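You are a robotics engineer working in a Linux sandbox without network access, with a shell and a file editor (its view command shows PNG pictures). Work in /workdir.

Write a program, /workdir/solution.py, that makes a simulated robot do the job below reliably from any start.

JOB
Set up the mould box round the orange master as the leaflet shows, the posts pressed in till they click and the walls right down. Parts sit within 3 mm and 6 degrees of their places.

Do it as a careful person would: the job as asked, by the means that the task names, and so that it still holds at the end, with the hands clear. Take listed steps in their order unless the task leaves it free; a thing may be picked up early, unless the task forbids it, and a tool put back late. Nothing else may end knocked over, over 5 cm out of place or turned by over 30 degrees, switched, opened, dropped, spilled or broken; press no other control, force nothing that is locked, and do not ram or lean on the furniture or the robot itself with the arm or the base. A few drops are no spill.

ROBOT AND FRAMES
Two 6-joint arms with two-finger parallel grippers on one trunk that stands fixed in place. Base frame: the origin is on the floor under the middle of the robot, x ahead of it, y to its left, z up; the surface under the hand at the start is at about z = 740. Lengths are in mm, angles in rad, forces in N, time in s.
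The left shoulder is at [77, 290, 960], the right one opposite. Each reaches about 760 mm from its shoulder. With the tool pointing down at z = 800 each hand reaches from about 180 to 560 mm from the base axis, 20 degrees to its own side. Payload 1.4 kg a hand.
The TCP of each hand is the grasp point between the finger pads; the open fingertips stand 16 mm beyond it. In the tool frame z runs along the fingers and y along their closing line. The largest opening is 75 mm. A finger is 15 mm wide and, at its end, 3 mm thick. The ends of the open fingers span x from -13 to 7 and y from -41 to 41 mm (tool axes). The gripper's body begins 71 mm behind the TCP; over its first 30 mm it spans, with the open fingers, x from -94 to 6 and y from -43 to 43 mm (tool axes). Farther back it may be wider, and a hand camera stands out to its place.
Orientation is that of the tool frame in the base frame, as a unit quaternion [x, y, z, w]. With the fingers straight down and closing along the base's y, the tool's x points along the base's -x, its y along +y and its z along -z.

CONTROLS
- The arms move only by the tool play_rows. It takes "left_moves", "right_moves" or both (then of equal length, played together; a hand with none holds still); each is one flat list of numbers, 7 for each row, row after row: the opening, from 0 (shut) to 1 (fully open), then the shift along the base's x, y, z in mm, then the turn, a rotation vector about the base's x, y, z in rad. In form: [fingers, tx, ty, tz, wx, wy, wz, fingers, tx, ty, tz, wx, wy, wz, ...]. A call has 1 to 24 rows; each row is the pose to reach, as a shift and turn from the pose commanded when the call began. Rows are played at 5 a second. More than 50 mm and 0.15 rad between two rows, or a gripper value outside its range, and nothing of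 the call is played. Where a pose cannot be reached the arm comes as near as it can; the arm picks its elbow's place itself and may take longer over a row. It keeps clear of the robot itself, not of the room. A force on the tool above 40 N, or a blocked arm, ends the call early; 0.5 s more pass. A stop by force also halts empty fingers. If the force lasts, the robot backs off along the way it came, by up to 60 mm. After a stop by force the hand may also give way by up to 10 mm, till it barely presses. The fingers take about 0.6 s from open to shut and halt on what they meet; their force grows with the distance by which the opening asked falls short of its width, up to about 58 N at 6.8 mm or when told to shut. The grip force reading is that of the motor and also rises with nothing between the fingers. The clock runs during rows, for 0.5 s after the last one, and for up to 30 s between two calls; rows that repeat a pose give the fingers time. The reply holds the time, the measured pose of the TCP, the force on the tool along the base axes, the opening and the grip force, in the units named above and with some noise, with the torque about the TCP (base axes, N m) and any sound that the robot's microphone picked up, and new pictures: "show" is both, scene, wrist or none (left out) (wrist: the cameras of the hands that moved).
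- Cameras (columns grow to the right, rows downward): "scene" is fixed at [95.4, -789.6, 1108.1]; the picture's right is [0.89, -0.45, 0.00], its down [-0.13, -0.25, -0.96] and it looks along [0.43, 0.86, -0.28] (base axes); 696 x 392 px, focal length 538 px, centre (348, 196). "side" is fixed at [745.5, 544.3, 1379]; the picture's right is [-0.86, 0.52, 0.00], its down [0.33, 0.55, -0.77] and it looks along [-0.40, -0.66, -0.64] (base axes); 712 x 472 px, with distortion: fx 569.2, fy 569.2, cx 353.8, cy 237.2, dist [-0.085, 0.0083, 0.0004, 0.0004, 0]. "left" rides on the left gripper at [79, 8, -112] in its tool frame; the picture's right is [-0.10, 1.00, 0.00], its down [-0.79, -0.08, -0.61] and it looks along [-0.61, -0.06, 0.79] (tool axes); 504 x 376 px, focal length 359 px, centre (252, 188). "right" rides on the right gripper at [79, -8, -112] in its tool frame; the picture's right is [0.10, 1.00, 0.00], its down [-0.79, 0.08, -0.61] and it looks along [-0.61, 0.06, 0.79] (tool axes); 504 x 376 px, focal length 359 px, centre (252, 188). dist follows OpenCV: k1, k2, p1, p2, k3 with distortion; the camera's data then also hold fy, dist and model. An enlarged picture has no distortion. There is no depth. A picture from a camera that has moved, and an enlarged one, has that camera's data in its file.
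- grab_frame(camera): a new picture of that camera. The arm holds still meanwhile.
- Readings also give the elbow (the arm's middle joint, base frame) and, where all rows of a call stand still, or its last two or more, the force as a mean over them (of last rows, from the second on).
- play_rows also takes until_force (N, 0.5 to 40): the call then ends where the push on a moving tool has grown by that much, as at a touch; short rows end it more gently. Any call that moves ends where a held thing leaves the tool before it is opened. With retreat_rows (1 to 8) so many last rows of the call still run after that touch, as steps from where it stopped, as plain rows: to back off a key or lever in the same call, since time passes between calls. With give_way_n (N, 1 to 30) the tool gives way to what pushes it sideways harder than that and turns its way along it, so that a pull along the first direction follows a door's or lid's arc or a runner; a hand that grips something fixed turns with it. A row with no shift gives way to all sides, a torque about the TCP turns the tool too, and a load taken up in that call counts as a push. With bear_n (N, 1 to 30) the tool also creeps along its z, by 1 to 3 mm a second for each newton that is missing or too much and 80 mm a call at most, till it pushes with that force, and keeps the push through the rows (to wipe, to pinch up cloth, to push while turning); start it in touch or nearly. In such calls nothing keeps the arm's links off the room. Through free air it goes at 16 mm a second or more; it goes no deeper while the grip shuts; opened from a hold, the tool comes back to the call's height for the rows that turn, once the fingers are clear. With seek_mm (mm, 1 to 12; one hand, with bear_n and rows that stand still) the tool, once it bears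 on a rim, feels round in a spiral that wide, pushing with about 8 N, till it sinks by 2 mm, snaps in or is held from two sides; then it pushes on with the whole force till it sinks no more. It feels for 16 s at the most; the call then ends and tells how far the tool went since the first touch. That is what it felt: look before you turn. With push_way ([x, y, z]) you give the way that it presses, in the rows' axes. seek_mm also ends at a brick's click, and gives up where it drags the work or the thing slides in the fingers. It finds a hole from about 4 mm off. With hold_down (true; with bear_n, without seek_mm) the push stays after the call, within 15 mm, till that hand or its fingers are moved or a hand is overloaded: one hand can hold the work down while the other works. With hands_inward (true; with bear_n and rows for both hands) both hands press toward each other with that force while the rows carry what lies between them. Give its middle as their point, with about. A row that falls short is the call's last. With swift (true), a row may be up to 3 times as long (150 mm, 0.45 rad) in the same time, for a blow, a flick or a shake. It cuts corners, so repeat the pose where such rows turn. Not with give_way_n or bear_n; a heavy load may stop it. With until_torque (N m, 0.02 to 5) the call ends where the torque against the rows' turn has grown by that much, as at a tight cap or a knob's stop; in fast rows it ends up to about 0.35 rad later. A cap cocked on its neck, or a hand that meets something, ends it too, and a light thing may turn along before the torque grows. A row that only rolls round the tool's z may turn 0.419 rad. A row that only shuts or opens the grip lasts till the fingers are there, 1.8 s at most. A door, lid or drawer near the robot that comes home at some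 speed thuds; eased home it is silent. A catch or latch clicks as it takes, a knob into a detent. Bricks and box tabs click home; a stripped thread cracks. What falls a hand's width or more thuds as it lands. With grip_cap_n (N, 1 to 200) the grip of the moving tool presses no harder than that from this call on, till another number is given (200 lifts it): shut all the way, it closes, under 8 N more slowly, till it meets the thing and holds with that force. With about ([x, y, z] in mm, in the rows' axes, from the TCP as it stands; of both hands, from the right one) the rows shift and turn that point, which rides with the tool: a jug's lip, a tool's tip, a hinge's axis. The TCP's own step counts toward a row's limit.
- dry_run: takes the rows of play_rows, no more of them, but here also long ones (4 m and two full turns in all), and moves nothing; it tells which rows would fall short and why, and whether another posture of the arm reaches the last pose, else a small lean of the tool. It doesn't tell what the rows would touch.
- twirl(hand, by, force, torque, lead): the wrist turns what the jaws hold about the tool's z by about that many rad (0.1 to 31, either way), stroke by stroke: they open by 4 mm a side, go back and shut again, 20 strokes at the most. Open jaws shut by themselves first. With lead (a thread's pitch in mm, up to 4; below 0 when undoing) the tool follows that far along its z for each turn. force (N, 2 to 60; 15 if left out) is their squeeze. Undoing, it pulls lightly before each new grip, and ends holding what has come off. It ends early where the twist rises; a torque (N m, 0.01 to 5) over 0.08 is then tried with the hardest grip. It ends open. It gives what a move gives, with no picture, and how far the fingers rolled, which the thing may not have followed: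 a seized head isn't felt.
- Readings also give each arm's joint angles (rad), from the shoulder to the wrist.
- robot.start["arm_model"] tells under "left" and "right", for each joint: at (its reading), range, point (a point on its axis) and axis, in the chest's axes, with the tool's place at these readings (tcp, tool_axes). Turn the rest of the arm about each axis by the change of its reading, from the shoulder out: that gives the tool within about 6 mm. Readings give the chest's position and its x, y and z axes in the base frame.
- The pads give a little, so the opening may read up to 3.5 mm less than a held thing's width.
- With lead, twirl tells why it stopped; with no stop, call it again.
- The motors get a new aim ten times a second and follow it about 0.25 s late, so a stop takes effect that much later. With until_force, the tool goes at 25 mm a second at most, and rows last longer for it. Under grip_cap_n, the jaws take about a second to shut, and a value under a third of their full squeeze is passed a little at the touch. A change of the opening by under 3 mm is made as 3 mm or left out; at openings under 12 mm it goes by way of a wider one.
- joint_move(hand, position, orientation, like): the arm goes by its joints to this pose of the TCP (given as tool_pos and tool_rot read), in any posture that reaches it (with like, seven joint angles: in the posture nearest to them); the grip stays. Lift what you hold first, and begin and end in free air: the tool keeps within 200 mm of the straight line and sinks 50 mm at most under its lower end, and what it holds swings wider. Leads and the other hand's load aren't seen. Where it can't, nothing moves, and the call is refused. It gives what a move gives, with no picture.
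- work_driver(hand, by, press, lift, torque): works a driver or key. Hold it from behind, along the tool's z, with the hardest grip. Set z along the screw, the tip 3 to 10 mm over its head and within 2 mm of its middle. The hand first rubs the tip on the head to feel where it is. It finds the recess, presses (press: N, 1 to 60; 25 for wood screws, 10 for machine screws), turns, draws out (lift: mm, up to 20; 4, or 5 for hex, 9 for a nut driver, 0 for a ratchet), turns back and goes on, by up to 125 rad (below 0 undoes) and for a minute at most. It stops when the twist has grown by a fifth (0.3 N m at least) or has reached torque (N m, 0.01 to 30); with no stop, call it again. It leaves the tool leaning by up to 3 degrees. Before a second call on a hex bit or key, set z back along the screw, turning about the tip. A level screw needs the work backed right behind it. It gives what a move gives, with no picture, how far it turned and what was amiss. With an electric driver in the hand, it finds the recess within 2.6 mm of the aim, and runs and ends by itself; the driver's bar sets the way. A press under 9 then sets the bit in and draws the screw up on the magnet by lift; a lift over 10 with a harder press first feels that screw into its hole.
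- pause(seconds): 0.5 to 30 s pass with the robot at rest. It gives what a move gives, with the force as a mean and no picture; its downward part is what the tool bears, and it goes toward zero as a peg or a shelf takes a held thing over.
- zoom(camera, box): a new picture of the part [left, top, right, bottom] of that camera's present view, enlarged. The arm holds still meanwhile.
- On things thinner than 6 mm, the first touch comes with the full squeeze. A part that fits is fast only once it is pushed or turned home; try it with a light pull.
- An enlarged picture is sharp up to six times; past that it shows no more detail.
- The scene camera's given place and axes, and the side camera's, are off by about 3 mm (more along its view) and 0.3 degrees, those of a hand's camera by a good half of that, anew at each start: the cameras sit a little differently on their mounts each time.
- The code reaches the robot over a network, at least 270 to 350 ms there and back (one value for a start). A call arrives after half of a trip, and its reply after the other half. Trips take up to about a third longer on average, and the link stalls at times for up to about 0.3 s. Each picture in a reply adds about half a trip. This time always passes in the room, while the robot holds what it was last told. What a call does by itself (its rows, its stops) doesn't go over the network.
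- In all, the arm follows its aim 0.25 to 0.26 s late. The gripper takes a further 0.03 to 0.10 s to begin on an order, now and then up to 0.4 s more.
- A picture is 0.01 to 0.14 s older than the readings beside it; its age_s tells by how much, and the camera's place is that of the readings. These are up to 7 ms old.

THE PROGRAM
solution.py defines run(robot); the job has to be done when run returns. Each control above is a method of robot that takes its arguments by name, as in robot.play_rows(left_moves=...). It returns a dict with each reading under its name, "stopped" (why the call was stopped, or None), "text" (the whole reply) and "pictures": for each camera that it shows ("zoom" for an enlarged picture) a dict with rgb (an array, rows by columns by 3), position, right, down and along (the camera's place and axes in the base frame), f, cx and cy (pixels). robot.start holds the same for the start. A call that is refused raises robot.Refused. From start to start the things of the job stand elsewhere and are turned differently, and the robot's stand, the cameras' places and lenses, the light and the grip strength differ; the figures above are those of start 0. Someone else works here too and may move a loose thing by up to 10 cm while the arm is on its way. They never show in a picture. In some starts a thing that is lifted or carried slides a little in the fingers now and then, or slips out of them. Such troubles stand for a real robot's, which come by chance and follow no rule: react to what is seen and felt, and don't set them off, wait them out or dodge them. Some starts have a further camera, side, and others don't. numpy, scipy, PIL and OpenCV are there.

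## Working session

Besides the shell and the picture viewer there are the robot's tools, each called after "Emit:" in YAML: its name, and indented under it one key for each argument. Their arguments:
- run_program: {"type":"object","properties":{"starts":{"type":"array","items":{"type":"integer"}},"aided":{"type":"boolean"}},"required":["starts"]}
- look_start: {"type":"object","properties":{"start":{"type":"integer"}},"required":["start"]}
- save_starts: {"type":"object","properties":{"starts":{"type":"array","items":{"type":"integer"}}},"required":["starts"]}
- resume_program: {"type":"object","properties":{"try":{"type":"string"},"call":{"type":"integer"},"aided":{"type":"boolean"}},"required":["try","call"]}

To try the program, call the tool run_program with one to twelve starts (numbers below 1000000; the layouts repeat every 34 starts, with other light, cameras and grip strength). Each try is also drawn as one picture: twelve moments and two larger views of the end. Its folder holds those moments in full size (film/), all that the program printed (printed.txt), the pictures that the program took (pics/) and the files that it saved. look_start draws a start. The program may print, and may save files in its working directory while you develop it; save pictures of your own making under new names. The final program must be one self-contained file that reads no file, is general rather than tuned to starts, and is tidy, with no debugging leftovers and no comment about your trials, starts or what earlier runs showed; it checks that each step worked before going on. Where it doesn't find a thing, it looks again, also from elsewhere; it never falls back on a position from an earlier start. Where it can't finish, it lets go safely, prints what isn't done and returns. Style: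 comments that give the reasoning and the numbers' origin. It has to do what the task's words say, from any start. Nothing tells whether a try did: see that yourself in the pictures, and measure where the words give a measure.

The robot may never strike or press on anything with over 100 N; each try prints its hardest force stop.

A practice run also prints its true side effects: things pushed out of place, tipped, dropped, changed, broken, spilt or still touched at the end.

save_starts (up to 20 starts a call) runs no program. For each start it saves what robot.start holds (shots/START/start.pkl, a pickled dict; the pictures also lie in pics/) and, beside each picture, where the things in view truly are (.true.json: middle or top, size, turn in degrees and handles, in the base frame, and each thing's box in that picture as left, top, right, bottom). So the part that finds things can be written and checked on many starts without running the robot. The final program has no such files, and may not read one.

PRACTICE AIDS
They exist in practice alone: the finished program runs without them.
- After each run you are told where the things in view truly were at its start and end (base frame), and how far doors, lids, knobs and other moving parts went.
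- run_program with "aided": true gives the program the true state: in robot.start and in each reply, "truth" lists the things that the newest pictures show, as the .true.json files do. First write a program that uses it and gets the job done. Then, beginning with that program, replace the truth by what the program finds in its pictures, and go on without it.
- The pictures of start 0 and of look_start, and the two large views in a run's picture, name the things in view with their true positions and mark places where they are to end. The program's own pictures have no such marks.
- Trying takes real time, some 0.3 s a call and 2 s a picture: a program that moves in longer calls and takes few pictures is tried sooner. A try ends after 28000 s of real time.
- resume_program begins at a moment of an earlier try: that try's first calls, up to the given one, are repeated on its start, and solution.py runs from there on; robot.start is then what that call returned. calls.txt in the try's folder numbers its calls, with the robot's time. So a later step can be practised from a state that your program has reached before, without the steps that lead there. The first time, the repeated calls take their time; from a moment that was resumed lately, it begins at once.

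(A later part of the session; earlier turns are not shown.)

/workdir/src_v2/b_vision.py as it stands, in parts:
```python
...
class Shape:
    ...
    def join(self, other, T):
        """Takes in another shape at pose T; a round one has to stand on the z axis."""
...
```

Emit:
run_program:
  starts: [81,80,89,82,76,70,88,92,93,94,95,96]
  aided: true

```text
start 81: the program ran to its end; ended at 2046 s after 1133 calls; force stops 0; side effects: none; picture: runs/017_start81/film.png
truly, at the start (base frame, mm): mould base plate middle [560.0, -39.0, 752.0], turned 72.0 degrees; fluted master model middle [354.0, -134.0, 756.0], turned 123.0 degrees; long white wall middle [473.0, -235.0, 774.0], turned -110.0 degrees; notched blue wall middle [518.0, -251.0, 774.0], turned -110.0 degrees; long white wall middle [564.0, -267.0, 774.0], turned -110.0 degrees; notched blue wall middle [609.0, -284.0, 774.0], turned -110.0 degrees; yellow bridge bar middle [480.0, 294.0, 749.0], turned 90.0 degrees; red pouring funnel middle [552.0, 347.0, 763.0], turned 102.0 degrees; slotted corner post middle [409.0, 231.0, 750.0], turned -16.0 degrees; slotted corner post middle [350.0, 132.0, 750.0], turned -117.0 degrees; slotted corner post middle [496.0, 160.0, 783.0], turned -90.0 degrees; slotted corner post middle [496.0, 108.0, 783.0], turned -90.0 degrees; large teal stud middle [441.0, -470.0, 760.0], turned -90.0 degrees; small orange stud middle [441.0, -428.0, 760.0], turned -90.0 degrees; small orange stud middle [441.0, -512.0, 760.0], turned -90.0 degrees; stud holder middle [462.0, -470.0, 749.0], turned -90.0 degrees
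truly, at the end (base frame, mm): mould base plate middle [560.0, -39.0, 752.0], turned 72.0 degrees; fluted master model middle [560.0, -39.0, 772.0], turned 135.0 degrees; long white wall middle [520.0, -26.0, 782.0], turned -108.0 degrees; notched blue wall middle [546.0, -268.0, 762.0], turned -121.0 degrees; long white wall middle [601.0, -51.0, 782.0], turned -108.0 degrees; notched blue wall middle [609.0, -284.0, 774.0], turned -110.0 degrees; yellow bridge bar middle [480.0, 294.0, 749.0], turned 90.0 degrees; red pouring funnel middle [552.0, 347.0, 763.0], turned 102.0 degrees; slotted corner post middle [503.0, -78.0, 780.0], turned 161.0 degrees; slotted corner post middle [538.0, 27.0, 780.0], turned 162.0 degrees; slotted corner post middle [583.0, -104.0, 780.0], turned -108.0 degrees; slotted corner post middle [617.0, 1.0, 780.0], turned -108.0 degrees; small orange stud middle [441.0, -428.0, 760.0], turned -90.0 degrees; large teal stud middle [441.0, -470.0, 760.0], turned -90.0 degrees; small orange stud middle [441.0, -512.0, 760.0], turned -90.0 degrees; stud holder middle [462.0, -470.0, 749.0], turned -90.0 degrees
cal 14 1.5 [array([ 0.3,  0.3, -0.5,  1.3, -0.5,  2.7]), array([ 0.3, -0.1, -0.4, -1.4,  0.2, -4.2])]
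TROUBLE Trouble the right arm stopped: stopped in row 7 (right hand): the held thing left the tool; the commanded pose is now  523
TROUBLE Moved a blue wall is missing 631
TROUBLE Moved a blue wall is missing 736
TROUBLE Moved a blue wall is missing 832
TROUBLE Moved a blue wall is missing 928
TROUBLE Moved a blue wall is missing 1023
TROUBLE Moved a blue wall is missing 1130
Stopped: a blue wall is missing.
Not built in: 2 x blue wall, 1 x bridge, 1 x funnel.
cpu 206 s, wall 1262 s, 1133 calls {'play_rows': [555, 569.2], 'joint_move': [7, 2.6], 'grab_frame': [356, 210.0], 'zoom': [215, 143.3]}

start 80: the program ran to its end; ended at 1063 s after 593 calls; force stops 0; side effects: none; picture: runs/017_start80/film.png
truly, at the start (base frame, mm): mould base plate middle [461.0, -16.0, 752.0], turned 170.0 degrees; fluted master model middle [690.0, 116.0, 756.0], turned -43.0 degrees; long white wall middle [456.0, -181.0, 774.0], turned -109.0 degrees; notched blue wall middle [502.0, -196.0, 774.0], turned -109.0 degrees; long white wall middle [547.0, -212.0, 774.0], turned -109.0 degrees; notched blue wall middle [593.0, -227.0, 774.0], turned -109.0 degrees; yellow bridge bar middle [734.0, -240.0, 749.0], turned -126.0 degrees; red pouring funnel middle [418.0, 129.0, 763.0], turned -168.0 degrees; slotted corner post middle [397.0, 275.0, 750.0], turned 34.0 degrees; slotted corner post middle [527.0, 132.0, 783.0], turned -96.0 degrees; slotted corner post middle [504.0, 329.0, 750.0], turned 84.0 degrees; slotted corner post middle [578.0, 126.0, 783.0], turned -96.0 degrees; post holder middle [555.0, 155.0, 750.0], turned -96.0 degrees; wall holder middle [525.0, -204.0, 750.0], turned -109.0 degrees; small orange stud middle [491.0, -378.0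, 760.0], turned -90.0 degrees; funnel holder middle [616.0, 255.0, 752.0], turned -90.0 degrees
truly, at the end (base frame, mm): mould base plate middle [461.0, -16.0, 752.0], turned 170.0 degrees; fluted master model middle [461.0, -16.0, 772.0], turned 8.0 degrees; long white wall middle [468.0, 25.0, 782.0], turned 170.0 degrees; notched blue wall middle [515.0, -26.0, 782.0], turned -100.0 degrees; long white wall middle [453.0, -58.0, 782.0], turned 170.0 degrees; notched blue wall middle [407.0, -6.0, 782.0], turned -100.0 degrees; yellow bridge bar middle [460.0, -16.0, 805.0], turned 170.0 degrees; red pouring funnel middle [459.0, -16.0, 822.0], turned 153.0 degrees; slotted corner post middle [414.0, 35.0, 780.0], turned -10.0 degrees; slotted corner post middle [522.0, 16.0, 780.0], turned -100.0 degrees; slotted corner post middle [399.0, -48.0, 780.0], turned 170.0 degrees; slotted corner post middle [508.0, -67.0, 780.0], turned -100.0 degrees; large teal stud middle [491.0, -420.0, 760.0], turned -90.0 degrees; small orange stud middle [491.0, -462.0, 760.0], turned -90.0 degrees; small orange stud middle [491.0, -378.0, 760.0], turned -90.0 degrees; stud holder middle [512.0, -420.0, 749.0], turned -90.0 degrees
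cal 14 1.4 [array([-0.6,  0.2, -0.4, -0. , -0.5,  2.9]), array([ 0.5,  0.2, -0.1,  1.5,  1.8, -1.1])]
The mould box is set up.
cpu 91 s, wall 801 s, 593 calls {'play_rows': [316, 400.5], 'joint_move': [2, 0.6], 'grab_frame': [127, 99.7], 'zoom': [148, 110.2]}

start 89: the program ran to its end; ended at 1266 s after 699 calls; force stops 0; side effects: none; picture: runs/017_start89/film.png
truly, at the start (base frame, mm): mould base plate middle [392.0, 46.0, 752.0], turned -23.0 degrees; fluted master model middle [586.0, 53.0, 756.0], turned 145.0 degrees; long white wall middle [371.0, -195.0, 774.0], turned -65.0 degrees; notched blue wall middle [415.0, -174.0, 774.0], turned -65.0 degrees; long white wall middle [458.0, -154.0, 774.0], turned -65.0 degrees; notched blue wall middle [502.0, -133.0, 774.0], turned -65.0 degrees; yellow bridge bar middle [648.0, 217.0, 749.0], turned 75.0 degrees; red pouring funnel middle [289.0, 198.0, 763.0], turned 142.0 degrees; slotted corner post middle [393.0, 355.0, 750.0], turned 139.0 degrees; slotted corner post middle [432.0, 207.0, 783.0], turned -86.0 degrees; slotted corner post middle [449.0, 318.0, 750.0], turned -1.0 degrees; slotted corner post middle [484.0, 211.0, 783.0], turned -86.0 degrees; small orange stud middle [441.0, -412.0, 760.0], turned -90.0 degrees; large teal stud middle [441.0, -370.0, 760.0], turned -90.0 degrees; small orange stud middle [441.0, -328.0, 760.0], turned -90.0 degrees; large teal stud middle [483.0, -412.0, 760.0], turned -90.0 degrees
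truly, at the end (base frame, mm): mould base plate middle [392.0, 46.0, 752.0], turned -23.0 degrees; fluted master model middle [393.0, 46.0, 772.0], turned 155.0 degrees; long white wall middle [376.0, 8.0, 782.0], turned -23.0 degrees; notched blue wall middle [443.0, 25.0, 782.0], turned 67.0 degrees; long white wall middle [408.0, 85.0, 782.0], turned -23.0 degrees; notched blue wall middle [342.0, 68.0, 782.0], turned 67.0 degrees; yellow bridge bar middle [392.0, 47.0, 805.0], turned -23.0 degrees; red pouring funnel middle [392.0, 48.0, 822.0], turned 27.0 degrees; slotted corner post middle [358.0, 107.0, 780.0], turned 157.0 degrees; slotted corner post middle [426.0, -14.0, 780.0], turned 67.0 degrees; slotted corner post middle [325.0, 30.0, 780.0], turned 67.0 degrees; slotted corner post middle [459.0, 63.0, 780.0], turned -113.0 degrees; small orange stud middle [441.0, -412.0, 760.0], turned -90.0 degrees; large teal stud middle [441.0, -370.0, 760.0], turned -90.0 degrees; small orange stud middle [441.0, -328.0, 760.0], turned -90.0 degrees; large teal stud middle [483.0, -412.0, 760.0], turned -90.0 degrees
cal 14 1.3 [array([ 0.2, -0.1, -0.1, -0.2,  0.6,  0.1]), array([0.3, 0.1, 0.3, 0.3, 2. , 0.7])]
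The mould box is set up.
cpu 100 s, wall 892 s, 699 calls {'play_rows': [355, 442.0], 'joint_move': [2, 0.7], 'grab_frame': [154, 111.4], 'zoom': [188, 134.4]}

start 82: the program ran to its end; ended at 1846 s after 934 calls; force stops 0; side effects: none; picture: runs/017_start82/film.png
truly, at the start (base frame, mm): mould base plate middle [390.0, 48.0, 752.0], turned -165.0 degrees; fluted master model middle [562.0, 92.0, 756.0], turned 113.0 degrees; long white wall middle [341.0, -140.0, 774.0], turned -112.0 degrees; notched blue wall middle [386.0, -158.0, 774.0], turned -112.0 degrees; long white wall middle [430.0, -176.0, 774.0], turned -112.0 degrees; notched blue wall middle [475.0, -194.0, 774.0], turned -112.0 degrees; yellow bridge bar middle [625.0, 165.0, 749.0], turned -93.0 degrees; red pouring funnel middle [534.0, 435.0, 763.0], turned 62.0 degrees; slotted corner post middle [357.0, 295.0, 750.0], turned 53.0 degrees; slotted corner post middle [335.0, 229.0, 750.0], turned -156.0 degrees; slotted corner post middle [478.0, 319.0, 750.0], turned 176.0 degrees; slotted corner post middle [478.0, 214.0, 783.0], turned -90.0 degrees; wall holder middle [408.0, -167.0, 750.0], turned -112.0 degrees; post holder middle [452.0, 240.0, 750.0], turned -90.0 degrees; funnel holder middle [566.0, 305.0, 752.0], turned -90.0 degrees; small orange stud middle [441.0, -328.0, 760.0], turned -90.0 degrees
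truly, at the end (base frame, mm): mould base plate middle [390.0, 48.0, 752.0], turned -165.0 degrees; fluted master model middle [390.0, 49.0, 772.0], turned 158.0 degrees; long white wall middle [401.0, 8.0, 782.0], turned -165.0 degrees; notched blue wall middle [337.0, 35.0, 782.0], turned -75.0 degrees; long white wall middle [379.0, 89.0, 782.0], turned -165.0 degrees; notched blue wall middle [443.0, 63.0, 782.0], turned -75.0 degrees; yellow bridge bar middle [389.0, 49.0, 805.0], turned 15.0 degrees; red pouring funnel middle [389.0, 50.0, 822.0], turned 106.0 degrees; slotted corner post middle [326.0, 75.0, 780.0], turned 105.0 degrees; slotted corner post middle [432.0, 103.0, 780.0], turned 105.0 degrees; slotted corner post middle [347.0, -6.0, 780.0], turned 105.0 degrees; slotted corner post middle [454.0, 22.0, 780.0], turned -165.0 degrees; small orange stud middle [441.0, -412.0, 760.0], turned -90.0 degrees; large teal stud middle [441.0, -370.0, 760.0], turned -90.0 degrees; small orange stud middle [441.0, -328.0, 760.0], turned -90.0 degrees; large teal stud middle [483.0, -412.0, 760.0], turned -90.0 degrees
cal 14 1.2 [array([-0.3, -0.1, -0.4,  1.9, -2.1,  3.2]), array([ 0.2,  0.5, -0.3, -0.6,  1.3, -6.1])]
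TROUBLE Moved no way was found to move a blue wall 639
TROUBLE Moved no way was found to move a blue wall 687
TROUBLE Moved no way was found to move a blue wall 734
TROUBLE Moved no way was found to move a blue wall 784
TROUBLE Moved no way was found to move a blue wall 831
TROUBLE Moved no way was found to move a blue wall 880
TROUBLE Moved no way was found to move a blue wall 930
Stopped: no way was found to move a blue wall.
Not built in: 1 x blue wall.
cpu 165 s, wall 1175 s, 934 calls {'play_rows': [499, 573.1], 'joint_move': [2, 0.6], 'grab_frame': [254, 169.0], 'zoom': [179, 136.6]}

start 76: the program ran to its end; ended at 1578 s after 868 calls; force stops 0; side effects: none; picture: runs/017_start76/film.png
truly, at the start (base frame, mm): mould base plate middle [391.0, 7.0, 752.0], turned -36.0 degrees; fluted master model middle [573.0, 332.0, 756.0], turned 160.0 degrees; long white wall middle [458.0, -200.0, 774.0], turned -83.0 degrees; notched blue wall middle [506.0, -194.0, 774.0], turned -83.0 degrees; long white wall middle [553.0, -189.0, 774.0], turned -83.0 degrees; notched blue wall middle [601.0, -183.0, 774.0], turned -83.0 degrees; yellow bridge bar middle [581.0, 20.0, 749.0], turned -42.0 degrees; red pouring funnel middle [661.0, 162.0, 772.0], turned -70.0 degrees; slotted corner post middle [369.0, 295.0, 750.0], turned 54.0 degrees; slotted corner post middle [365.0, 185.0, 750.0], turned -45.0 degrees; slotted corner post middle [452.0, 264.0, 750.0], turned 0.0 degrees; slotted corner post middle [478.0, 164.0, 783.0], turned -90.0 degrees; post holder middle [452.0, 190.0, 750.0], turned -90.0 degrees; small orange stud middle [441.0, -462.0, 760.0], turned -90.0 degrees; large teal stud middle [441.0, -420.0, 760.0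], turned -90.0 degrees; small orange stud middle [441.0, -378.0, 760.0], turned -90.0 degrees
truly, at the end (base frame, mm): mould base plate middle [391.0, 7.0, 752.0], turned -36.0 degrees; fluted master model middle [390.0, 7.0, 772.0], turned 125.0 degrees; long white wall middle [415.0, 41.0, 782.0], turned -35.0 degrees; notched blue wall middle [346.0, 39.0, 782.0], turned -126.0 degrees; long white wall middle [367.0, -27.0, 782.0], turned -36.0 degrees; notched blue wall middle [435.0, -25.0, 782.0], turned -126.0 degrees; yellow bridge bar middle [391.0, 8.0, 805.0], turned -36.0 degrees; red pouring funnel middle [391.0, 7.0, 822.0], turned -90.0 degrees; slotted corner post middle [411.0, -59.0, 780.0], turned 55.0 degrees; slotted corner post middle [322.0, 5.0, 780.0], turned 55.0 degrees; slotted corner post middle [370.0, 73.0, 780.0], turned 55.0 degrees; slotted corner post middle [460.0, 9.0, 780.0], turned -126.0 degrees; small orange stud middle [441.0, -462.0, 760.0], turned -90.0 degrees; large teal stud middle [441.0, -420.0, 760.0], turned -90.0 degrees; small orange stud middle [441.0, -378.0, 760.0], turned -90.0 degrees; stud holder middle [462.0, -420.0, 749.0], turned -90.0 degrees
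cal 14 1.5 [array([ 0. ,  0. ,  0. , -2.4,  1.5,  3. ]), array([-0.3,  0.6, -0.5, -0.2,  0. , -0.8])]
TROUBLE Trouble the left arm stopped: stopped in row 3 (left hand): the held thing left the tool; the commanded pose is now th 357
The mould box is set up.
cpu 150 s, wall 1110 s, 868 calls {'play_rows': [450, 529.4], 'joint_move': [3, 0.9], 'grab_frame': [191, 134.0], 'zoom': [224, 166.5]}

start 70: the program ran to its end; ended at 1595 s after 808 calls; force stops 0; side effects: none; picture: runs/017_start70/film.png
truly, at the start (base frame, mm): mould base plate middle [454.0, 16.0, 752.0], turned -99.0 degrees; fluted master model middle [481.0, 328.0, 756.0], turned 88.0 degrees; long white wall middle [474.0, -179.0, 774.0], turned -91.0 degrees; notched blue wall middle [522.0, -180.0, 774.0], turned -91.0 degrees; long white wall middle [570.0, -181.0, 774.0], turned -91.0 degrees; notched blue wall middle [618.0, -182.0, 774.0], turned -91.0 degrees; yellow bridge bar middle [634.0, 117.0, 749.0], turned -139.0 degrees; red pouring funnel middle [627.0, 333.0, 763.0], turned 174.0 degrees; slotted corner post middle [326.0, 202.0, 750.0], turned 104.0 degrees; slotted corner post middle [381.0, 168.0, 750.0], turned 88.0 degrees; slotted corner post middle [488.0, 230.0, 783.0], turned -90.0 degrees; slotted corner post middle [488.0, 178.0, 783.0], turned -90.0 degrees; small orange stud middle [441.0, -462.0, 760.0], turned -90.0 degrees; large teal stud middle [441.0, -420.0, 760.0], turned -90.0 degrees; small orange stud middle [441.0, -378.0, 760.0], turned -90.0 degrees; stud holder middle [462.0, -420.0, 749.0], turned -90.0 degrees
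truly, at the end (base frame, mm): mould base plate middle [454.0, 16.0, 752.0], turned -99.0 degrees; fluted master model middle [453.0, 16.0, 772.0], turned -12.0 degrees; long white wall middle [495.0, 9.0, 782.0], turned -99.0 degrees; notched blue wall middle [445.0, -38.0, 782.0], turned 171.0 degrees; long white wall middle [412.0, 22.0, 782.0], turned -99.0 degrees; notched blue wall middle [462.0, 70.0, 782.0], turned 171.0 degrees; yellow bridge bar middle [453.0, 16.0, 805.0], turned 81.0 degrees; red pouring funnel middle [454.0, 17.0, 822.0], turned 70.0 degrees; slotted corner post middle [404.0, -32.0, 780.0], turned 171.0 degrees; slotted corner post middle [421.0, 77.0, 780.0], turned 171.0 degrees; slotted corner post middle [487.0, -45.0, 780.0], turned -99.0 degrees; slotted corner post middle [504.0, 64.0, 780.0], turned 81.0 degrees; large teal stud middle [441.0, -420.0, 760.0], turned -90.0 degrees; small orange stud middle [441.0, -462.0, 760.0], turned -90.0 degrees; small orange stud middle [441.0, -378.0, 760.0], turned -90.0 degrees; stud holder middle [462.0, -420.0, 749.0], turned -90.0 degrees
cal 14 2.2 [array([ 0.2, -0.1,  0.1, -0.4,  2.1,  2.7]), array([-0.3, -0.1,  0.2,  0.8, -0.3,  1.5])]
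The mould box is set up.
cpu 170 s, wall 1181 s, 808 calls {'play_rows': [439, 600.4], 'joint_move': [4, 1.3], 'grab_frame': [178, 128.0], 'zoom': [187, 144.9]}

start 88: the program ran to its end; ended at 1208 s after 691 calls; force stops 0; side effects: none; picture: runs/017_start88/film.png
truly, at the start (base frame, mm): mould base plate middle [469.0, 10.0, 752.0], turned -90.0 degrees; fluted master model middle [603.0, 4.0, 756.0], turned -88.0 degrees; long white wall middle [461.0, -222.0, 774.0], turned -86.0 degrees; notched blue wall middle [509.0, -219.0, 774.0], turned -86.0 degrees; long white wall middle [556.0, -216.0, 774.0], turned -86.0 degrees; notched blue wall middle [604.0, -213.0, 774.0], turned -86.0 degrees; yellow bridge bar middle [292.0, 18.0, 749.0], turned 21.0 degrees; red pouring funnel middle [454.0, 291.0, 763.0], turned 89.0 degrees; slotted corner post middle [351.0, 264.0, 750.0], turned 177.0 degrees; slotted corner post middle [333.0, 189.0, 750.0], turned 161.0 degrees; slotted corner post middle [480.0, 210.0, 783.0], turned -82.0 degrees; slotted corner post middle [487.0, 159.0, 783.0], turned -82.0 degrees; post holder middle [458.0, 181.0, 750.0], turned -82.0 degrees; small orange stud middle [441.0, -462.0, 760.0], turned -90.0 degrees; large teal stud middle [441.0, -420.0, 760.0], turned -90.0 degrees; small orange stud middle [441.0, -378.0, 760.0], turned -90.0 degrees
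truly, at the end (base frame, mm): mould base plate middle [469.0, 10.0, 752.0], turned -90.0 degrees; fluted master model middle [469.0, 11.0, 772.0], turned -133.0 degrees; long white wall middle [511.0, 11.0, 782.0], turned -90.0 degrees; notched blue wall middle [468.0, -45.0, 782.0], turned 180.0 degrees; long white wall middle [427.0, 10.0, 782.0], turned -90.0 degrees; notched blue wall middle [468.0, 65.0, 782.0], turned 180.0 degrees; yellow bridge bar middle [468.0, 11.0, 805.0], turned 90.0 degrees; red pouring funnel middle [468.0, 11.0, 822.0], turned 29.0 degrees; slotted corner post middle [427.0, 65.0, 780.0], turned 180.0 degrees; slotted corner post middle [427.0, -45.0, 780.0], turned 180.0 degrees; slotted corner post middle [511.0, 65.0, 780.0], turned 180.0 degrees; slotted corner post middle [511.0, -45.0, 780.0], turned -90.0 degrees; small orange stud middle [441.0, -462.0, 760.0], turned -90.0 degrees; large teal stud middle [441.0, -420.0, 760.0], turned -90.0 degrees; small orange stud middle [441.0, -378.0, 760.0], turned -90.0 degrees; stud holder middle [462.0, -420.0, 749.0], turned -90.0 degrees
cal 14 1.1 [array([ 0.4, -0.4,  0.2,  1.1,  1.3, -2.5]), array([ 0.1,  0.3, -1.4, -3.7, -1.1, -2.3])]
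The mould box is set up.
cpu 99 s, wall 878 s, 691 calls {'play_rows': [342, 424.9], 'joint_move': [2, 0.7], 'grab_frame': [146, 103.2], 'zoom': [201, 143.2]}

start 92: the program ran to its end; ended at 1050 s after 624 calls; force stops 0; side effects: none; picture: runs/017_start92/film.png
truly, at the start (base frame, mm): mould base plate middle [407.0, -43.0, 752.0], turned 36.0 degrees; fluted master model middle [375.0, 266.0, 756.0], turned -91.0 degrees; long white wall middle [345.0, -229.0, 774.0], turned -97.0 degrees; notched blue wall middle [392.0, -234.0, 774.0], turned -97.0 degrees; long white wall middle [440.0, -240.0, 774.0], turned -97.0 degrees; notched blue wall middle [488.0, -245.0, 774.0], turned -97.0 degrees; yellow bridge bar middle [603.0, 70.0, 749.0], turned -61.0 degrees; red pouring funnel middle [338.0, 155.0, 763.0], turned 76.0 degrees; slotted corner post middle [348.0, 214.0, 750.0], turned -179.0 degrees; slotted corner post middle [355.0, 90.0, 750.0], turned -150.0 degrees; slotted corner post middle [493.0, 172.0, 783.0], turned -89.0 degrees; slotted corner post middle [494.0, 120.0, 783.0], turned -89.0 degrees; wall holder middle [416.0, -237.0, 750.0], turned -97.0 degrees; small orange stud middle [441.0, -428.0, 760.0], turned -90.0 degrees; small orange stud middle [483.0, -428.0, 760.0], turned -90.0 degrees; large teal stud middle [441.0, -470.0, 760.0], turned -90.0 degrees
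truly, at the end (base frame, mm): mould base plate middle [407.0, -43.0, 752.0], turned 36.0 degrees; fluted master model middle [407.0, -43.0, 772.0], turned -55.0 degrees; long white wall middle [345.0, -229.0, 774.0], turned -97.0 degrees; notched blue wall middle [392.0, -234.0, 774.0], turned -97.0 degrees; long white wall middle [431.0, -77.0, 782.0], turned -144.0 degrees; notched blue wall middle [488.0, -245.0, 774.0], turned -97.0 degrees; yellow bridge bar middle [603.0, 70.0, 749.0], turned -61.0 degrees; red pouring funnel middle [338.0, 155.0, 763.0], turned 76.0 degrees; slotted corner post middle [338.0, -41.0, 780.0], turned 125.0 degrees; slotted corner post middle [387.0, -109.0, 780.0], turned -144.0 degrees; slotted corner post middle [427.0, 23.0, 780.0], turned 36.0 degrees; slotted corner post middle [476.0, -45.0, 780.0], turned -144.0 degrees; small orange stud middle [441.0, -428.0, 760.0], turned -90.0 degrees; large teal stud middle [441.0, -470.0, 760.0], turned -90.0 degrees; small orange stud middle [441.0, -512.0, 760.0], turned -90.0 degrees; stud holder middle [462.0, -470.0, 749.0], turned -90.0 degrees
cal 14 1.6 [array([ 0.5, -0.3, -0.2,  2.5,  1.6,  2.8]), array([-0.3,  0.2, -0.5,  0.3, -1.5, -2.6])]
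TROUBLE Trouble the post isn't under the hand 253
TROUBLE Moved the post isn't where it was 313
TROUBLE Trouble the white wall isn't under the hand 591
TROUBLE Trouble the white wall lies otherwise than it did 599
TROUBLE Trouble the white wall lies otherwise than it did 607
TROUBLE Trouble the white wall lies otherwise than it did 614
TROUBLE Trouble the white wall lies otherwise than it did 621
Stopped: the white wall lies otherwise than it did.
Not built in: 1 x white wall, 2 x blue wall, 1 x bridge, 1 x funnel.
cpu 106 s, wall 752 s, 624 calls {'play_rows': [293, 319.5], 'joint_move': [3, 0.9], 'grab_frame': [140, 103.2], 'zoom': [188, 130.0]}

start 93: the program ran to its end; ended at 1256 s after 671 calls; force stops 0; side effects: none; picture: runs/017_start93/film.png
truly, at the start (base frame, mm): mould base plate middle [387.0, -17.0, 752.0], turned -174.0 degrees; fluted master model middle [670.0, 95.0, 756.0], turned 173.0 degrees; long white wall middle [336.0, -197.0, 774.0], turned -96.0 degrees; notched blue wall middle [383.0, -202.0, 774.0], turned -96.0 degrees; long white wall middle [431.0, -207.0, 774.0], turned -96.0 degrees; notched blue wall middle [479.0, -212.0, 774.0], turned -96.0 degrees; yellow bridge bar middle [593.0, -52.0, 749.0], turned 50.0 degrees; red pouring funnel middle [522.0, 357.0, 763.0], turned 139.0 degrees; slotted corner post middle [372.0, 197.0, 783.0], turned -120.0 degrees; slotted corner post middle [302.0, 174.0, 750.0], turned -83.0 degrees; slotted corner post middle [417.0, 171.0, 783.0], turned -120.0 degrees; slotted corner post middle [392.0, 126.0, 783.0], turned -120.0 degrees; wall holder middle [407.0, -204.0, 750.0], turned -96.0 degrees; small orange stud middle [441.0, -378.0, 760.0],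 turned -90.0 degrees; small orange stud middle [483.0, -378.0, 760.0], turned -90.0 degrees; large teal stud middle [441.0, -420.0, 760.0], turned -90.0 degrees
truly, at the end (base frame, mm): mould base plate middle [387.0, -18.0, 752.0], turned -174.0 degrees; fluted master model middle [386.0, -17.0, 772.0], turned 150.0 degrees; long white wall middle [390.0, -59.0, 782.0], turned -174.0 degrees; notched blue wall middle [441.0, -12.0, 782.0], turned -84.0 degrees; long white wall middle [382.0, 24.0, 782.0], turned -174.0 degrees; notched blue wall middle [332.0, -23.0, 782.0], turned -84.0 degrees; yellow bridge bar middle [386.0, -17.0, 805.0], turned 6.0 degrees; red pouring funnel middle [385.0, -17.0, 822.0], turned 26.0 degrees; slotted corner post middle [446.0, -54.0, 780.0], turned 95.0 degrees; slotted corner post middle [336.0, -65.0, 780.0], turned 96.0 degrees; slotted corner post middle [328.0, 19.0, 780.0], turned -175.0 degrees; slotted corner post middle [437.0, 30.0, 780.0], turned 96.0 degrees; large teal stud middle [441.0, -420.0, 760.0], turned -90.0 degrees; small orange stud middle [441.0, -462.0, 760.0], turned -90.0 degrees; small orange stud middle [441.0, -378.0, 760.0], turned -90.0 degrees; stud holder middle [462.0, -420.0, 749.0], turned -90.0 degrees
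cal 14 2.0 [array([-0. ,  0.1, -0.4, -2.6,  0.9,  2.1]), array([ 0.1,  0.1,  0. ,  2. ,  1.1, -1.7])]
The mould box is set up.
cpu 114 s, wall 945 s, 671 calls {'play_rows': [347, 461.1], 'joint_move': [2, 0.7], 'grab_frame': [150, 119.1], 'zoom': [172, 132.7]}

start 94: the program ran to its end; ended at 2276 s after 1262 calls; force stops 0; side effects: none; picture: runs/017_start94/film.png
truly, at the start (base frame, mm): mould base plate middle [377.0, -11.0, 752.0], turned -177.0 degrees; fluted master model middle [513.0, 381.0, 756.0], turned -101.0 degrees; long white wall middle [427.0, -176.0, 774.0], turned -92.0 degrees; notched blue wall middle [475.0, -177.0, 774.0], turned -92.0 degrees; long white wall middle [523.0, -179.0, 774.0], turned -92.0 degrees; notched blue wall middle [571.0, -181.0, 774.0], turned -92.0 degrees; yellow bridge bar middle [550.0, 53.0, 749.0], turned 104.0 degrees; red pouring funnel middle [643.0, 83.0, 763.0], turned -118.0 degrees; slotted corner post middle [349.0, 255.0, 750.0], turned 81.0 degrees; slotted corner post middle [326.0, 96.0, 750.0], turned -51.0 degrees; slotted corner post middle [464.0, 298.0, 750.0], turned 158.0 degrees; slotted corner post middle [462.0, 200.0, 783.0], turned -96.0 degrees; small orange stud middle [441.0, -462.0, 760.0], turned -90.0 degrees; large teal stud middle [441.0, -420.0, 760.0], turned -90.0 degrees; post holder middle [439.0, 228.0, 750.0], turned -96.0 degrees; small orange stud middle [441.0, -378.0, 760.0], turned -90.0 degrees
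truly, at the end (base frame, mm): mould base plate middle [377.0, -11.0, 752.0], turned -177.0 degrees; fluted master model middle [377.0, -10.0, 772.0], turned -100.0 degrees; long white wall middle [427.0, -176.0, 774.0], turned -92.0 degrees; notched blue wall middle [475.0, -177.0, 774.0], turned -92.0 degrees; long white wall middle [523.0, -179.0, 774.0], turned -92.0 degrees; notched blue wall middle [571.0, -181.0, 774.0], turned -92.0 degrees; yellow bridge bar middle [550.0, 53.0, 749.0], turned 104.0 degrees; red pouring funnel middle [643.0, 83.0, 763.0], turned -118.0 degrees; slotted corner post middle [434.0, -50.0, 780.0], turned 2.0 degrees; slotted corner post middle [320.0, 29.0, 780.0], turned -87.0 degrees; slotted corner post middle [324.0, -55.0, 780.0], turned 93.0 degrees; slotted corner post middle [430.0, 34.0, 780.0], turned -88.0 degrees; small orange stud middle [441.0, -462.0, 760.0], turned -90.0 degrees; large teal stud middle [441.0, -420.0, 760.0], turned -90.0 degrees; small orange stud middle [441.0, -378.0, 760.0], turned -90.0 degrees; stud holder middle [462.0, -420.0, 749.0], turned -90.0 degrees
cal 14 1.3 [array([-0.1,  0.1, -0.2, -0.1,  0.6,  2.1]), array([-0.8,  0.2, -0.5, -1.6, -1.4,  0.8])]
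TROUBLE Trouble the post isn't under the hand 381
TROUBLE Moved the post isn't where it was 390
TROUBLE Trouble the left arm stopped: stopped in row 10 (left hand): the held thing left the tool; the commanded pose is now t 567
TROUBLE Moved a master is missing 734
TROUBLE Moved a master is missing 910
TROUBLE Moved a master is missing 1084
TROUBLE Moved a master is missing 1259
Stopped: a master is missing.
Not built in: 1 x master, 2 x white wall, 2 x blue wall, 1 x bridge, 1 x funnel.
cpu 217 s, wall 1396 s, 1262 calls {'play_rows': [564, 598.4], 'joint_move': [4, 1.3], 'grab_frame': [361, 230.2], 'zoom': [333, 224.5]}

start 95: the program ran to its end; ended at 1310 s after 676 calls; force stops 0; side effects: none; picture: runs/017_start95/film.png
truly, at the start (base frame, mm): mould base plate middle [464.0, -45.0, 752.0], turned -41.0 degrees; fluted master model middle [692.0, 201.0, 756.0], turned 145.0 degrees; long white wall middle [425.0, -247.0, 774.0], turned -111.0 degrees; notched blue wall middle [470.0, -264.0, 774.0], turned -111.0 degrees; long white wall middle [515.0, -281.0, 774.0], turned -111.0 degrees; notched blue wall middle [560.0, -298.0, 774.0], turned -111.0 degrees; yellow bridge bar middle [653.0, -139.0, 749.0], turned -73.0 degrees; red pouring funnel middle [633.0, 41.0, 763.0], turned -9.0 degrees; slotted corner post middle [402.0, 169.0, 750.0], turned 53.0 degrees; slotted corner post middle [415.0, 99.0, 750.0], turned 146.0 degrees; slotted corner post middle [524.0, 254.0, 750.0], turned 17.0 degrees; slotted corner post middle [528.0, 114.0, 783.0], turned -90.0 degrees; wall holder middle [493.0, -273.0, 750.0], turned -111.0 degrees; small orange stud middle [491.0, -428.0, 760.0], turned -90.0 degrees; teal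 t-shirt middle [421.0, 689.0, 766.0], its own corners (two of the hem, then the upper outer ends) [[439.0, 681.0, 741.0], [405.0, 740.0, 741.0], [383.0, 776.0, 745.0], [487.0, 616.0, 741.0]], the middle of its top edge [421.0, 804.0, 741.0], 24% lying open; small orange stud middle [533.0, -428.0, 760.0], turned -90.0 degrees
truly, at the end (base frame, mm): mould base plate middle [464.0, -45.0, 752.0], turned -41.0 degrees; fluted master model middle [464.0, -45.0, 772.0], turned 74.0 degrees; long white wall middle [491.0, -13.0, 782.0], turned -41.0 degrees; notched blue wall middle [505.0, -81.0, 782.0], turned -131.0 degrees; long white wall middle [437.0, -77.0, 782.0], turned 139.0 degrees; notched blue wall middle [422.0, -9.0, 782.0], turned -131.0 degrees; yellow bridge bar middle [464.0, -45.0, 805.0], turned 139.0 degrees; red pouring funnel middle [464.0, -46.0, 822.0], turned -20.0 degrees; slotted corner post middle [478.0, -113.0, 780.0], turned -131.0 degrees; slotted corner post middle [395.0, -41.0, 780.0], turned 139.0 degrees; slotted corner post middle [450.0, 23.0, 780.0], turned -131.0 degrees; slotted corner post middle [533.0, -50.0, 780.0], turned -132.0 degrees; small orange stud middle [491.0, -428.0, 760.0], turned -90.0 degrees; large teal stud middle [491.0, -470.0, 760.0], turned -90.0 degrees; small orange stud middle [491.0, -512.0, 760.0], turned -90.0 degrees; stud holder middle [512.0, -470.0, 749.0], turned -90.0 degrees
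cal 14 1.6 [array([ 0.3,  0.2, -0.2,  0.3,  1.4, -3. ]), array([0.1, 0.4, 0.2, 2.5, 0.7, 1.2])]
The mould box is set up.
cpu 105 s, wall 910 s, 676 calls {'play_rows': [357, 447.9], 'joint_move': [2, 0.8], 'grab_frame': [142, 108.9], 'zoom': [175, 135.6]}

start 96: the program ran to its end; ended at 2501 s after 1254 calls; force stops 0; side effects: none; picture: runs/017_start96/film.png
truly, at the start (base frame, mm): mould base plate middle [427.0, 101.0, 752.0], turned -81.0 degrees; fluted master model middle [703.0, 342.0, 756.0], turned -66.0 degrees; long white wall middle [427.0, -92.0, 774.0], turned -93.0 degrees; notched blue wall middle [475.0, -94.0, 774.0], turned -93.0 degrees; long white wall middle [523.0, -96.0, 774.0], turned -93.0 degrees; notched blue wall middle [571.0, -99.0, 774.0], turned -93.0 degrees; yellow bridge bar middle [582.0, 181.0, 749.0], turned -60.0 degrees; red pouring funnel middle [642.0, 61.0, 763.0], turned -140.0 degrees; slotted corner post middle [369.0, 387.0, 750.0], turned 50.0 degrees; slotted corner post middle [323.0, 278.0, 750.0], turned -163.0 degrees; slotted corner post middle [462.0, 373.0, 783.0], turned -67.0 degrees; slotted corner post middle [482.0, 325.0, 783.0], turned -67.0 degrees; small orange stud middle [441.0, -362.0, 760.0], turned -90.0 degrees; large teal stud middle [441.0, -320.0, 760.0], turned -90.0 degrees; large teal stud middle [483.0, -362.0, 760.0], turned -90.0 degrees; small orange stud middle [441.0, -278.0, 760.0], turned -90.0 degrees
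truly, at the end (base frame, mm): mould base plate middle [427.0, 101.0, 752.0], turned -81.0 degrees; fluted master model middle [426.0, 101.0, 772.0], turned -101.0 degrees; long white wall middle [468.0, 108.0, 782.0], turned -81.0 degrees; notched blue wall middle [435.0, 47.0, 782.0], turned -171.0 degrees; long white wall middle [385.0, 94.0, 782.0], turned -81.0 degrees; notched blue wall middle [418.0, 155.0, 782.0], turned -172.0 degrees; yellow bridge bar middle [426.0, 102.0, 805.0], turned -81.0 degrees; red pouring funnel middle [579.0, 94.0, 756.0], turned -129.0 degrees; slotted corner post middle [377.0, 149.0, 780.0], turned 99.0 degrees; slotted corner post middle [460.0, 162.0, 780.0], turned -171.0 degrees; slotted corner post middle [476.0, 53.0, 780.0], turned -171.0 degrees; slotted corner post middle [393.0, 40.0, 780.0], turned -81.0 degrees; small orange stud middle [441.0, -362.0, 760.0], turned -90.0 degrees; large teal stud middle [441.0, -320.0, 760.0], turned -90.0 degrees; post holder middle [448.0, 339.0, 750.0], turned -67.0 degrees; large teal stud middle [483.0, -362.0, 760.0], turned -90.0 degrees
cal 14 1.2 [array([ 0.9, -0.1, -0. ,  3. ,  2.4, -1.6]), array([-0.8,  0.7, -0.4, -1.6, -2.4,  0.1])]
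TROUBLE Moved a funnel is missing 685
TROUBLE Moved a funnel is missing 782
TROUBLE Moved a funnel is missing 874
TROUBLE Moved a funnel is missing 967
TROUBLE Moved a funnel is missing 1059
TROUBLE Moved a funnel is missing 1156
TROUBLE Moved a funnel is missing 1251
Stopped: a funnel is missing.
Not built in: 1 x funnel.
cpu 223 s, wall 1493 s, 1254 calls {'play_rows': [639, 723.5], 'joint_move': [2, 0.6], 'grab_frame': [400, 257.4], 'zoom': [213, 169.1]}
```

```bash
cd /workdir && export OMP_NUM_THREADS=1 OPENBLAS_NUM_THREADS=1 && python3 - <<'EOF'
import pickle,glob,numpy as np
from nl import *
for d in sorted(glob.glob('runs/017*')):
    D=pickle.load(open(d+'/log.pkl','rb'))
    c=[n for n in D['notes'] if n[1]=='check']
    if c: print(d[5:],' | '.join('%s %d %.2f %.1f/%.1f'%(n[2][:5],n[3],n[4],np.linalg.norm(n[5][0]),np.degrees(np.linalg.norm(n[5][1]))) for n in c))
EOF
python3 nl.py runs/017_start92 575 625 move,take,near,cand,confirm,trouble,examine 2>&1 | cut -c1-200 | grep -v '^ \|^$' | grep -v examine | head -60
```

```text
017_start70 post 4 0.56 0.5/0.1 | post 3 0.65 0.3/0.2 | bridg 4 0.59 1.2/2.0 | post 4 0.57 0.6/0.6 | funne 4 0.49 1.9/0.5 | maste 4 0.47 1.0/0.3 | post 4 0.60 0.4/0.4 | white 1 0.86 2.9/0.1 | white 4 0.74 0.1/0.3 | blue  2 0.80 0.4/0.1 | post 4 0.56 0.2/0.1 | post 3 0.62 0.4/0.2 | bridg 4 0.64 1.4/2.2 | post 4 0.58 0.8/0.7 | funne 4 0.51 2.4/0.5 | maste 4 0.47 1.0/0.3 | post 4 0.62 0.5/0.3 | white 1 0.87 3.0/0.1 | white 4 0.76 0.3/0.3 | blue  2 0.77 0.3/0.2 | post 4 0.55 0.3/0.4 | post 3 0.60 0.3/0.1 | bridg 4 0.60 1.5/1.8 | post 4 0.60 0.3/0.4 | funne 4 0.50 2.6/0.7 | maste 4 0.51 1.0/0.1 | post 4 0.60 0.2/0.2 | white 1 0.86 3.1/0.2 | white 4 0.72 0.4/0.4 | blue  1 0.70 1.4/0.2 | blue  2 0.80 0.7/0.3 | post 4 0.56 0.6/0.5 | post 3 0.61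 0.5/0.2 | bridg 4 0.64 1.9/2.4 | post 4 0.57 0.7/0.7 | funne 4 0.50 2.6/0.6 | maste 4 0.49 0.9/0.1 | post 4 0.60 0.3/0.1 | white 1 0.86 2.9/0.1 | white 4 0.76 0.3/0.3 | blue  2 0.78 0.5/0.2 | blue  3 0.75 0.5/0.1 | post 4 0.56 0.4/0.2 | post 3 0.60 0.2/0.1 | bridg 4 0.62 1.3/2.2 | post 4 0.56 0.6/0.5 | funne 4 0.50 1.2/0.6 | maste 4 0.50 1.0/0.4 | post 4 0.59 0.4/0.3 | white 1 0.87 2.6/0.1 | white 4 0.75 0.1/0.3 | blue  1 0.78 1.3/0.6 | blue  1 0.79 1.0/0.3
017_start76 post 4 0.59 0.4/0.2 | post 3 0.59 1.0/1.2 | post 4 0.59 0.2/0.1 | post 4 0.60 0.4/0.5 | bridg 4 0.63 1.0/1.5 | funne 4 0.57 0.6/0.2 | maste 4 0.62 0.9/1.5 | white 3 0.76 0.4/0.6 | blue  3 0.72 0.5/0.3 | white 2 0.75 0.1/0.3
017_start80 funne 4 0.62 1.7/0.4 | post 3 0.68 0.9/1.0 | maste 4 0.64 0.5/0.9 | post 4 0.66 0.2/0.3 | post 4 0.65 0.4/0.5 | post 4 0.66 0.2/0.5 | white 3 0.81 0.1/0.2 | blue  1 0.77 0.4/0.1 | white 3 0.77 0.2/0.1 | bridg 4 0.60 1.0/0.3 | blue  2 0.84 0.3/0.3
017_start82 post 4 0.73 0.4/0.4 | post 4 0.73 0.3/0.3 | maste 4 0.61 0.8/0.6 | bridg 4 0.71 1.2/0.1 | post 4 0.68 0.2/0.2 | post 4 0.73 0.2/0.2 | white 3 0.95 0.1/0.1 | blue  1 0.93 2.9/0.3 | white 3 0.88 0.4/0.2 | blue  1 0.87 0.4/0.1 | funne 4 0.68 2.2/0.3
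017_start88 bridg 4 0.72 1.2/1.5 | post 4 0.79 0.5/0.2 | funne 4 0.67 2.1/0.4 | maste 4 0.60 0.7/0.6 | post 3 0.80 0.3/0.1 | post 3 0.73 0.5/0.2 | post 4 0.76 0.4/0.3 | white 4 0.89 0.2/0.1 | blue  2 0.78 0.7/0.3 | blue  2 0.72 0.6/0.2 | white 2 0.97 0.4/0.1
017_start89 funne 4 0.71 1.5/0.1 | post 4 0.74 0.2/0.3 | maste 4 0.68 1.2/1.0 | post 3 0.75 0.4/0.2 | blue  2 0.88 0.2/0.2 | bridg 4 0.68 1.0/0.9 | post 4 0.74 0.2/0.3 | post 4 0.77 0.2/0.2 | white 2 0.86 0.1/0.4 | white 3 0.92 0.3/0.3
017_start93 post 3 0.56 0.2/0.2 | post 4 0.59 0.4/0.5 | post 4 0.58 0.6/0.8 | post 3 0.59 0.6/0.8 | maste 4 0.55 1.0/1.2 | bridg 4 0.51 1.1/0.2 | funne 4 0.47 2.2/0.7 | blue  1 0.81 0.2/0.1 | white 3 0.69 0.4/0.3 | blue  2 0.83 1.8/1.2 | white 3 0.78 0.1/0.2
017_start95 post 4 0.65 0.2/0.3 | post 4 0.61 0.3/0.4 | post 4 0.65 1.0/1.7 | funne 4 0.66 1.0/0.4 | post 4 0.68 0.2/0.2 | maste 4 0.66 0.3/0.6 | bridg 4 0.67 0.5/1.1 | blue  2 0.78 0.2/0.1 | white 2 0.71 0.2/0.4 | white 3 0.87 0.3/0.4
583 move white wall left 21.8 tilt 58 [ 0. 42.]
587 cand white wall 0.67 0.59 [798.9 256.1 743.6]
588 cand white wall 0.63 0.52 [781.2 262.8 752.3]
588 take left white wall [-0.7  1.  -4.4  0.  -0.   1.4] 23.0
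590 near 0.34 [-1.   1.8  4. ]
590 trouble the white wall isn't under the hand
593 move white wall left 24.2 tilt 58 [ 0. 42.]
598 cand white wall 0.63 0.48 [785.7 262.6 747.3]
598 take left white wall [-13.2   6.4  -0.7   0.   -0.   -0.9] 23.0
598 trouble the white wall lies otherwise than it did
601 move white wall left 26.2 tilt 58 [ 0. 42.]
604 cand white wall 0.63 0.45 [807.3 264.5 748.4]
605 cand white wall 0.59 0.50 [773.6 277.8 748. ]
606 cand white wall 0.58 0.51 [792.7 276.4 748.3]
606 take left white wall [ 7.  13.8  0.3  0.   0.   1.8] 23.0
606 trouble the white wall lies otherwise than it did
608 move white wall left 28.8 tilt 58 [ 0. 42.]
611 cand white wall 0.66 0.45 [805.4 262.7 740.3]
612 cand white wall 0.63 0.57 [778.8 271.4 752. ]
613 cand white wall 0.44 0.56 [799.4 274.4 748.3]
613 take left white wall [-13.9  -5.    4.   -0.   -0.   -1.9] 23.0
613 trouble the white wall lies otherwise than it did
616 move white wall left 31.1 tilt 58 [ 0. 42.]
619 cand white wall 0.62 0.56 [795.7 265.6 740. ]
620 cand white wall 0.60 0.54 [773.6 267.6 752.7]
620 take left white wall [16.9 -5.8 -8.   0.  -0.  -0.1] 23.0
620 trouble the white wall lies otherwise than it did
```

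```bash
cd /workdir && export OMP_NUM_THREADS=1 OPENBLAS_NUM_THREADS=1 && python3 - <<'EOF'
import pickle,glob,numpy as np
np.set_printoptions(precision=1,suppress=True,linewidth=200)
def track(d,name,lo=0,hi=10**9):
    D=pickle.load(open(d+'/log.pkl','rb')); last={}
    for i,(n,kw,r) in enumerate(D['log']):
        if not lo<=i<=hi: continue
        for t in r.get('truth') or []:
            if name in t['name'] and 'holder' not in t['name']:
                c=np.array(t['centre'])
                if not any(np.linalg.norm(c-p)<2 for p in last.get('p',[])):
                    print(i,n,list(kw)[:1],t['name'],c,'yaw',t.get('yaw'),'tilt',t.get('tilt'),'L',np.array(r.get('left_tool_pos')),'R',np.array(r.get('right_tool_pos')))
                    last.setdefault('p',[]).append(c)
print('96');track('runs/017_start96','funnel')
print('94');track('runs/017_start94','master')
print('81');track('runs/017_start81','blue')
print('92');track('runs/017_start92','white')
EOF
```

```text
96
0 start [] red pouring funnel [642.  61. 763.] yaw -140.0 tilt 0 L [264.4 582.5 959. ] R [ 295.6 -407.5  956.4]
68 play_rows ['left_moves'] red pouring funnel [579.  94. 756.] yaw -129.0 tilt 62 L [578.9  40.3 844.9] R [ 288.  -436.8  960.4]
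94
0 start [] fluted master model [513. 381. 756.] yaw -101.0 tilt 0 L [318.1 102.1 959.7] R [ 259.9 -466.8  958.7]
559 play_rows ['left_moves'] fluted master model [513. 378. 756.] yaw -100.0 tilt 0 L [512.4 380.4 770.4] R [ 290.7 -434.9  963.8]
560 play_rows ['left_moves'] fluted master model [511. 378. 769.] yaw -100.0 tilt 1 L [511.1 379.5 784.1] R [ 290.6 -434.9  963.8]
561 play_rows ['left_moves'] fluted master model [376. -11. 847.] yaw -98.0 tilt 1 L [374.9 -12.2 863. ] R [ 290.4 -434.9  963.7]
566 play_rows ['left_moves'] fluted master model [377. -10. 772.] yaw -100.0 tilt 0 L [379.4 -14.  803.7] R [ 337.4 -204.8  926.2]
81
0 start [] notched blue wall [ 518. -251.  774.] yaw -110.0 tilt 0 L [257.  469.9 992. ] R [ 270.9 -456.3 1008. ]
0 start [] notched blue wall [ 609. -284.  774.] yaw -110.0 tilt 0 L [257.  469.9 992. ] R [ 270.9 -456.3 1008. ]
521 play_rows ['right_moves'] notched blue wall [ 517. -250.  788.] yaw -110.0 tilt 0 L [285.8 444.  958.6] R [ 510.9 -261.   803. ]
522 play_rows ['right_moves'] notched blue wall [ 546. -268.  762.] yaw -121.0 tilt 90 L [286.  444.2 958.7] R [ 520.6 -242.6  894.3]
92
0 start [] long white wall [ 345. -229.  774.] yaw -97.0 tilt 0 L [ 275.   445.8 1020.2] R [ 354.8 -170.6  959.8]
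0 start [] long white wall [ 440. -240.  774.] yaw -97.0 tilt 0 L [ 275.   445.8 1020.2] R [ 354.8 -170.6  959.8]
558 play_rows ['right_moves'] long white wall [ 438. -240.  788.] yaw -96.0 tilt 0 L [286.2 445.8 959.7] R [ 436.9 -238.2  810.3]
559 play_rows ['right_moves'] long white wall [431. -75. 859.] yaw -144.0 tilt 1 L [286.  445.8 959.7] R [432.1 -71.1 880.7]
563 play_rows ['right_moves'] long white wall [432. -75. 847.] yaw -144.0 tilt 5 L [347.5  63.5 929.2] R [433.2 -73.1 869.8]
569 play_rows ['right_moves'] long white wall [430. -78. 837.] yaw -144.0 tilt 3 L [347.   63.4 929. ] R [431.  -75.3 858.9]
570 play_rows ['right_moves'] long white wall [430. -78. 829.] yaw -144.0 tilt 4 L [347.   63.4 928.9] R [431.2 -77.  851.8]
571 play_rows ['right_moves'] long white wall [431. -78. 814.] yaw -144.0 tilt 1 L [346.8  63.4 928.8] R [431.8 -73.8 836.7]
574 play_rows ['right_moves'] long white wall [431. -77. 794.] yaw -144.0 tilt 0 L [346.6  63.3 928.7] R [431.9 -72.8 816.2]
575 play_rows ['right_moves'] long white wall [431. -77. 782.] yaw -144.0 tilt 0 L [346.5  63.3 928.7] R [432.3 -73.3 803.4]
```

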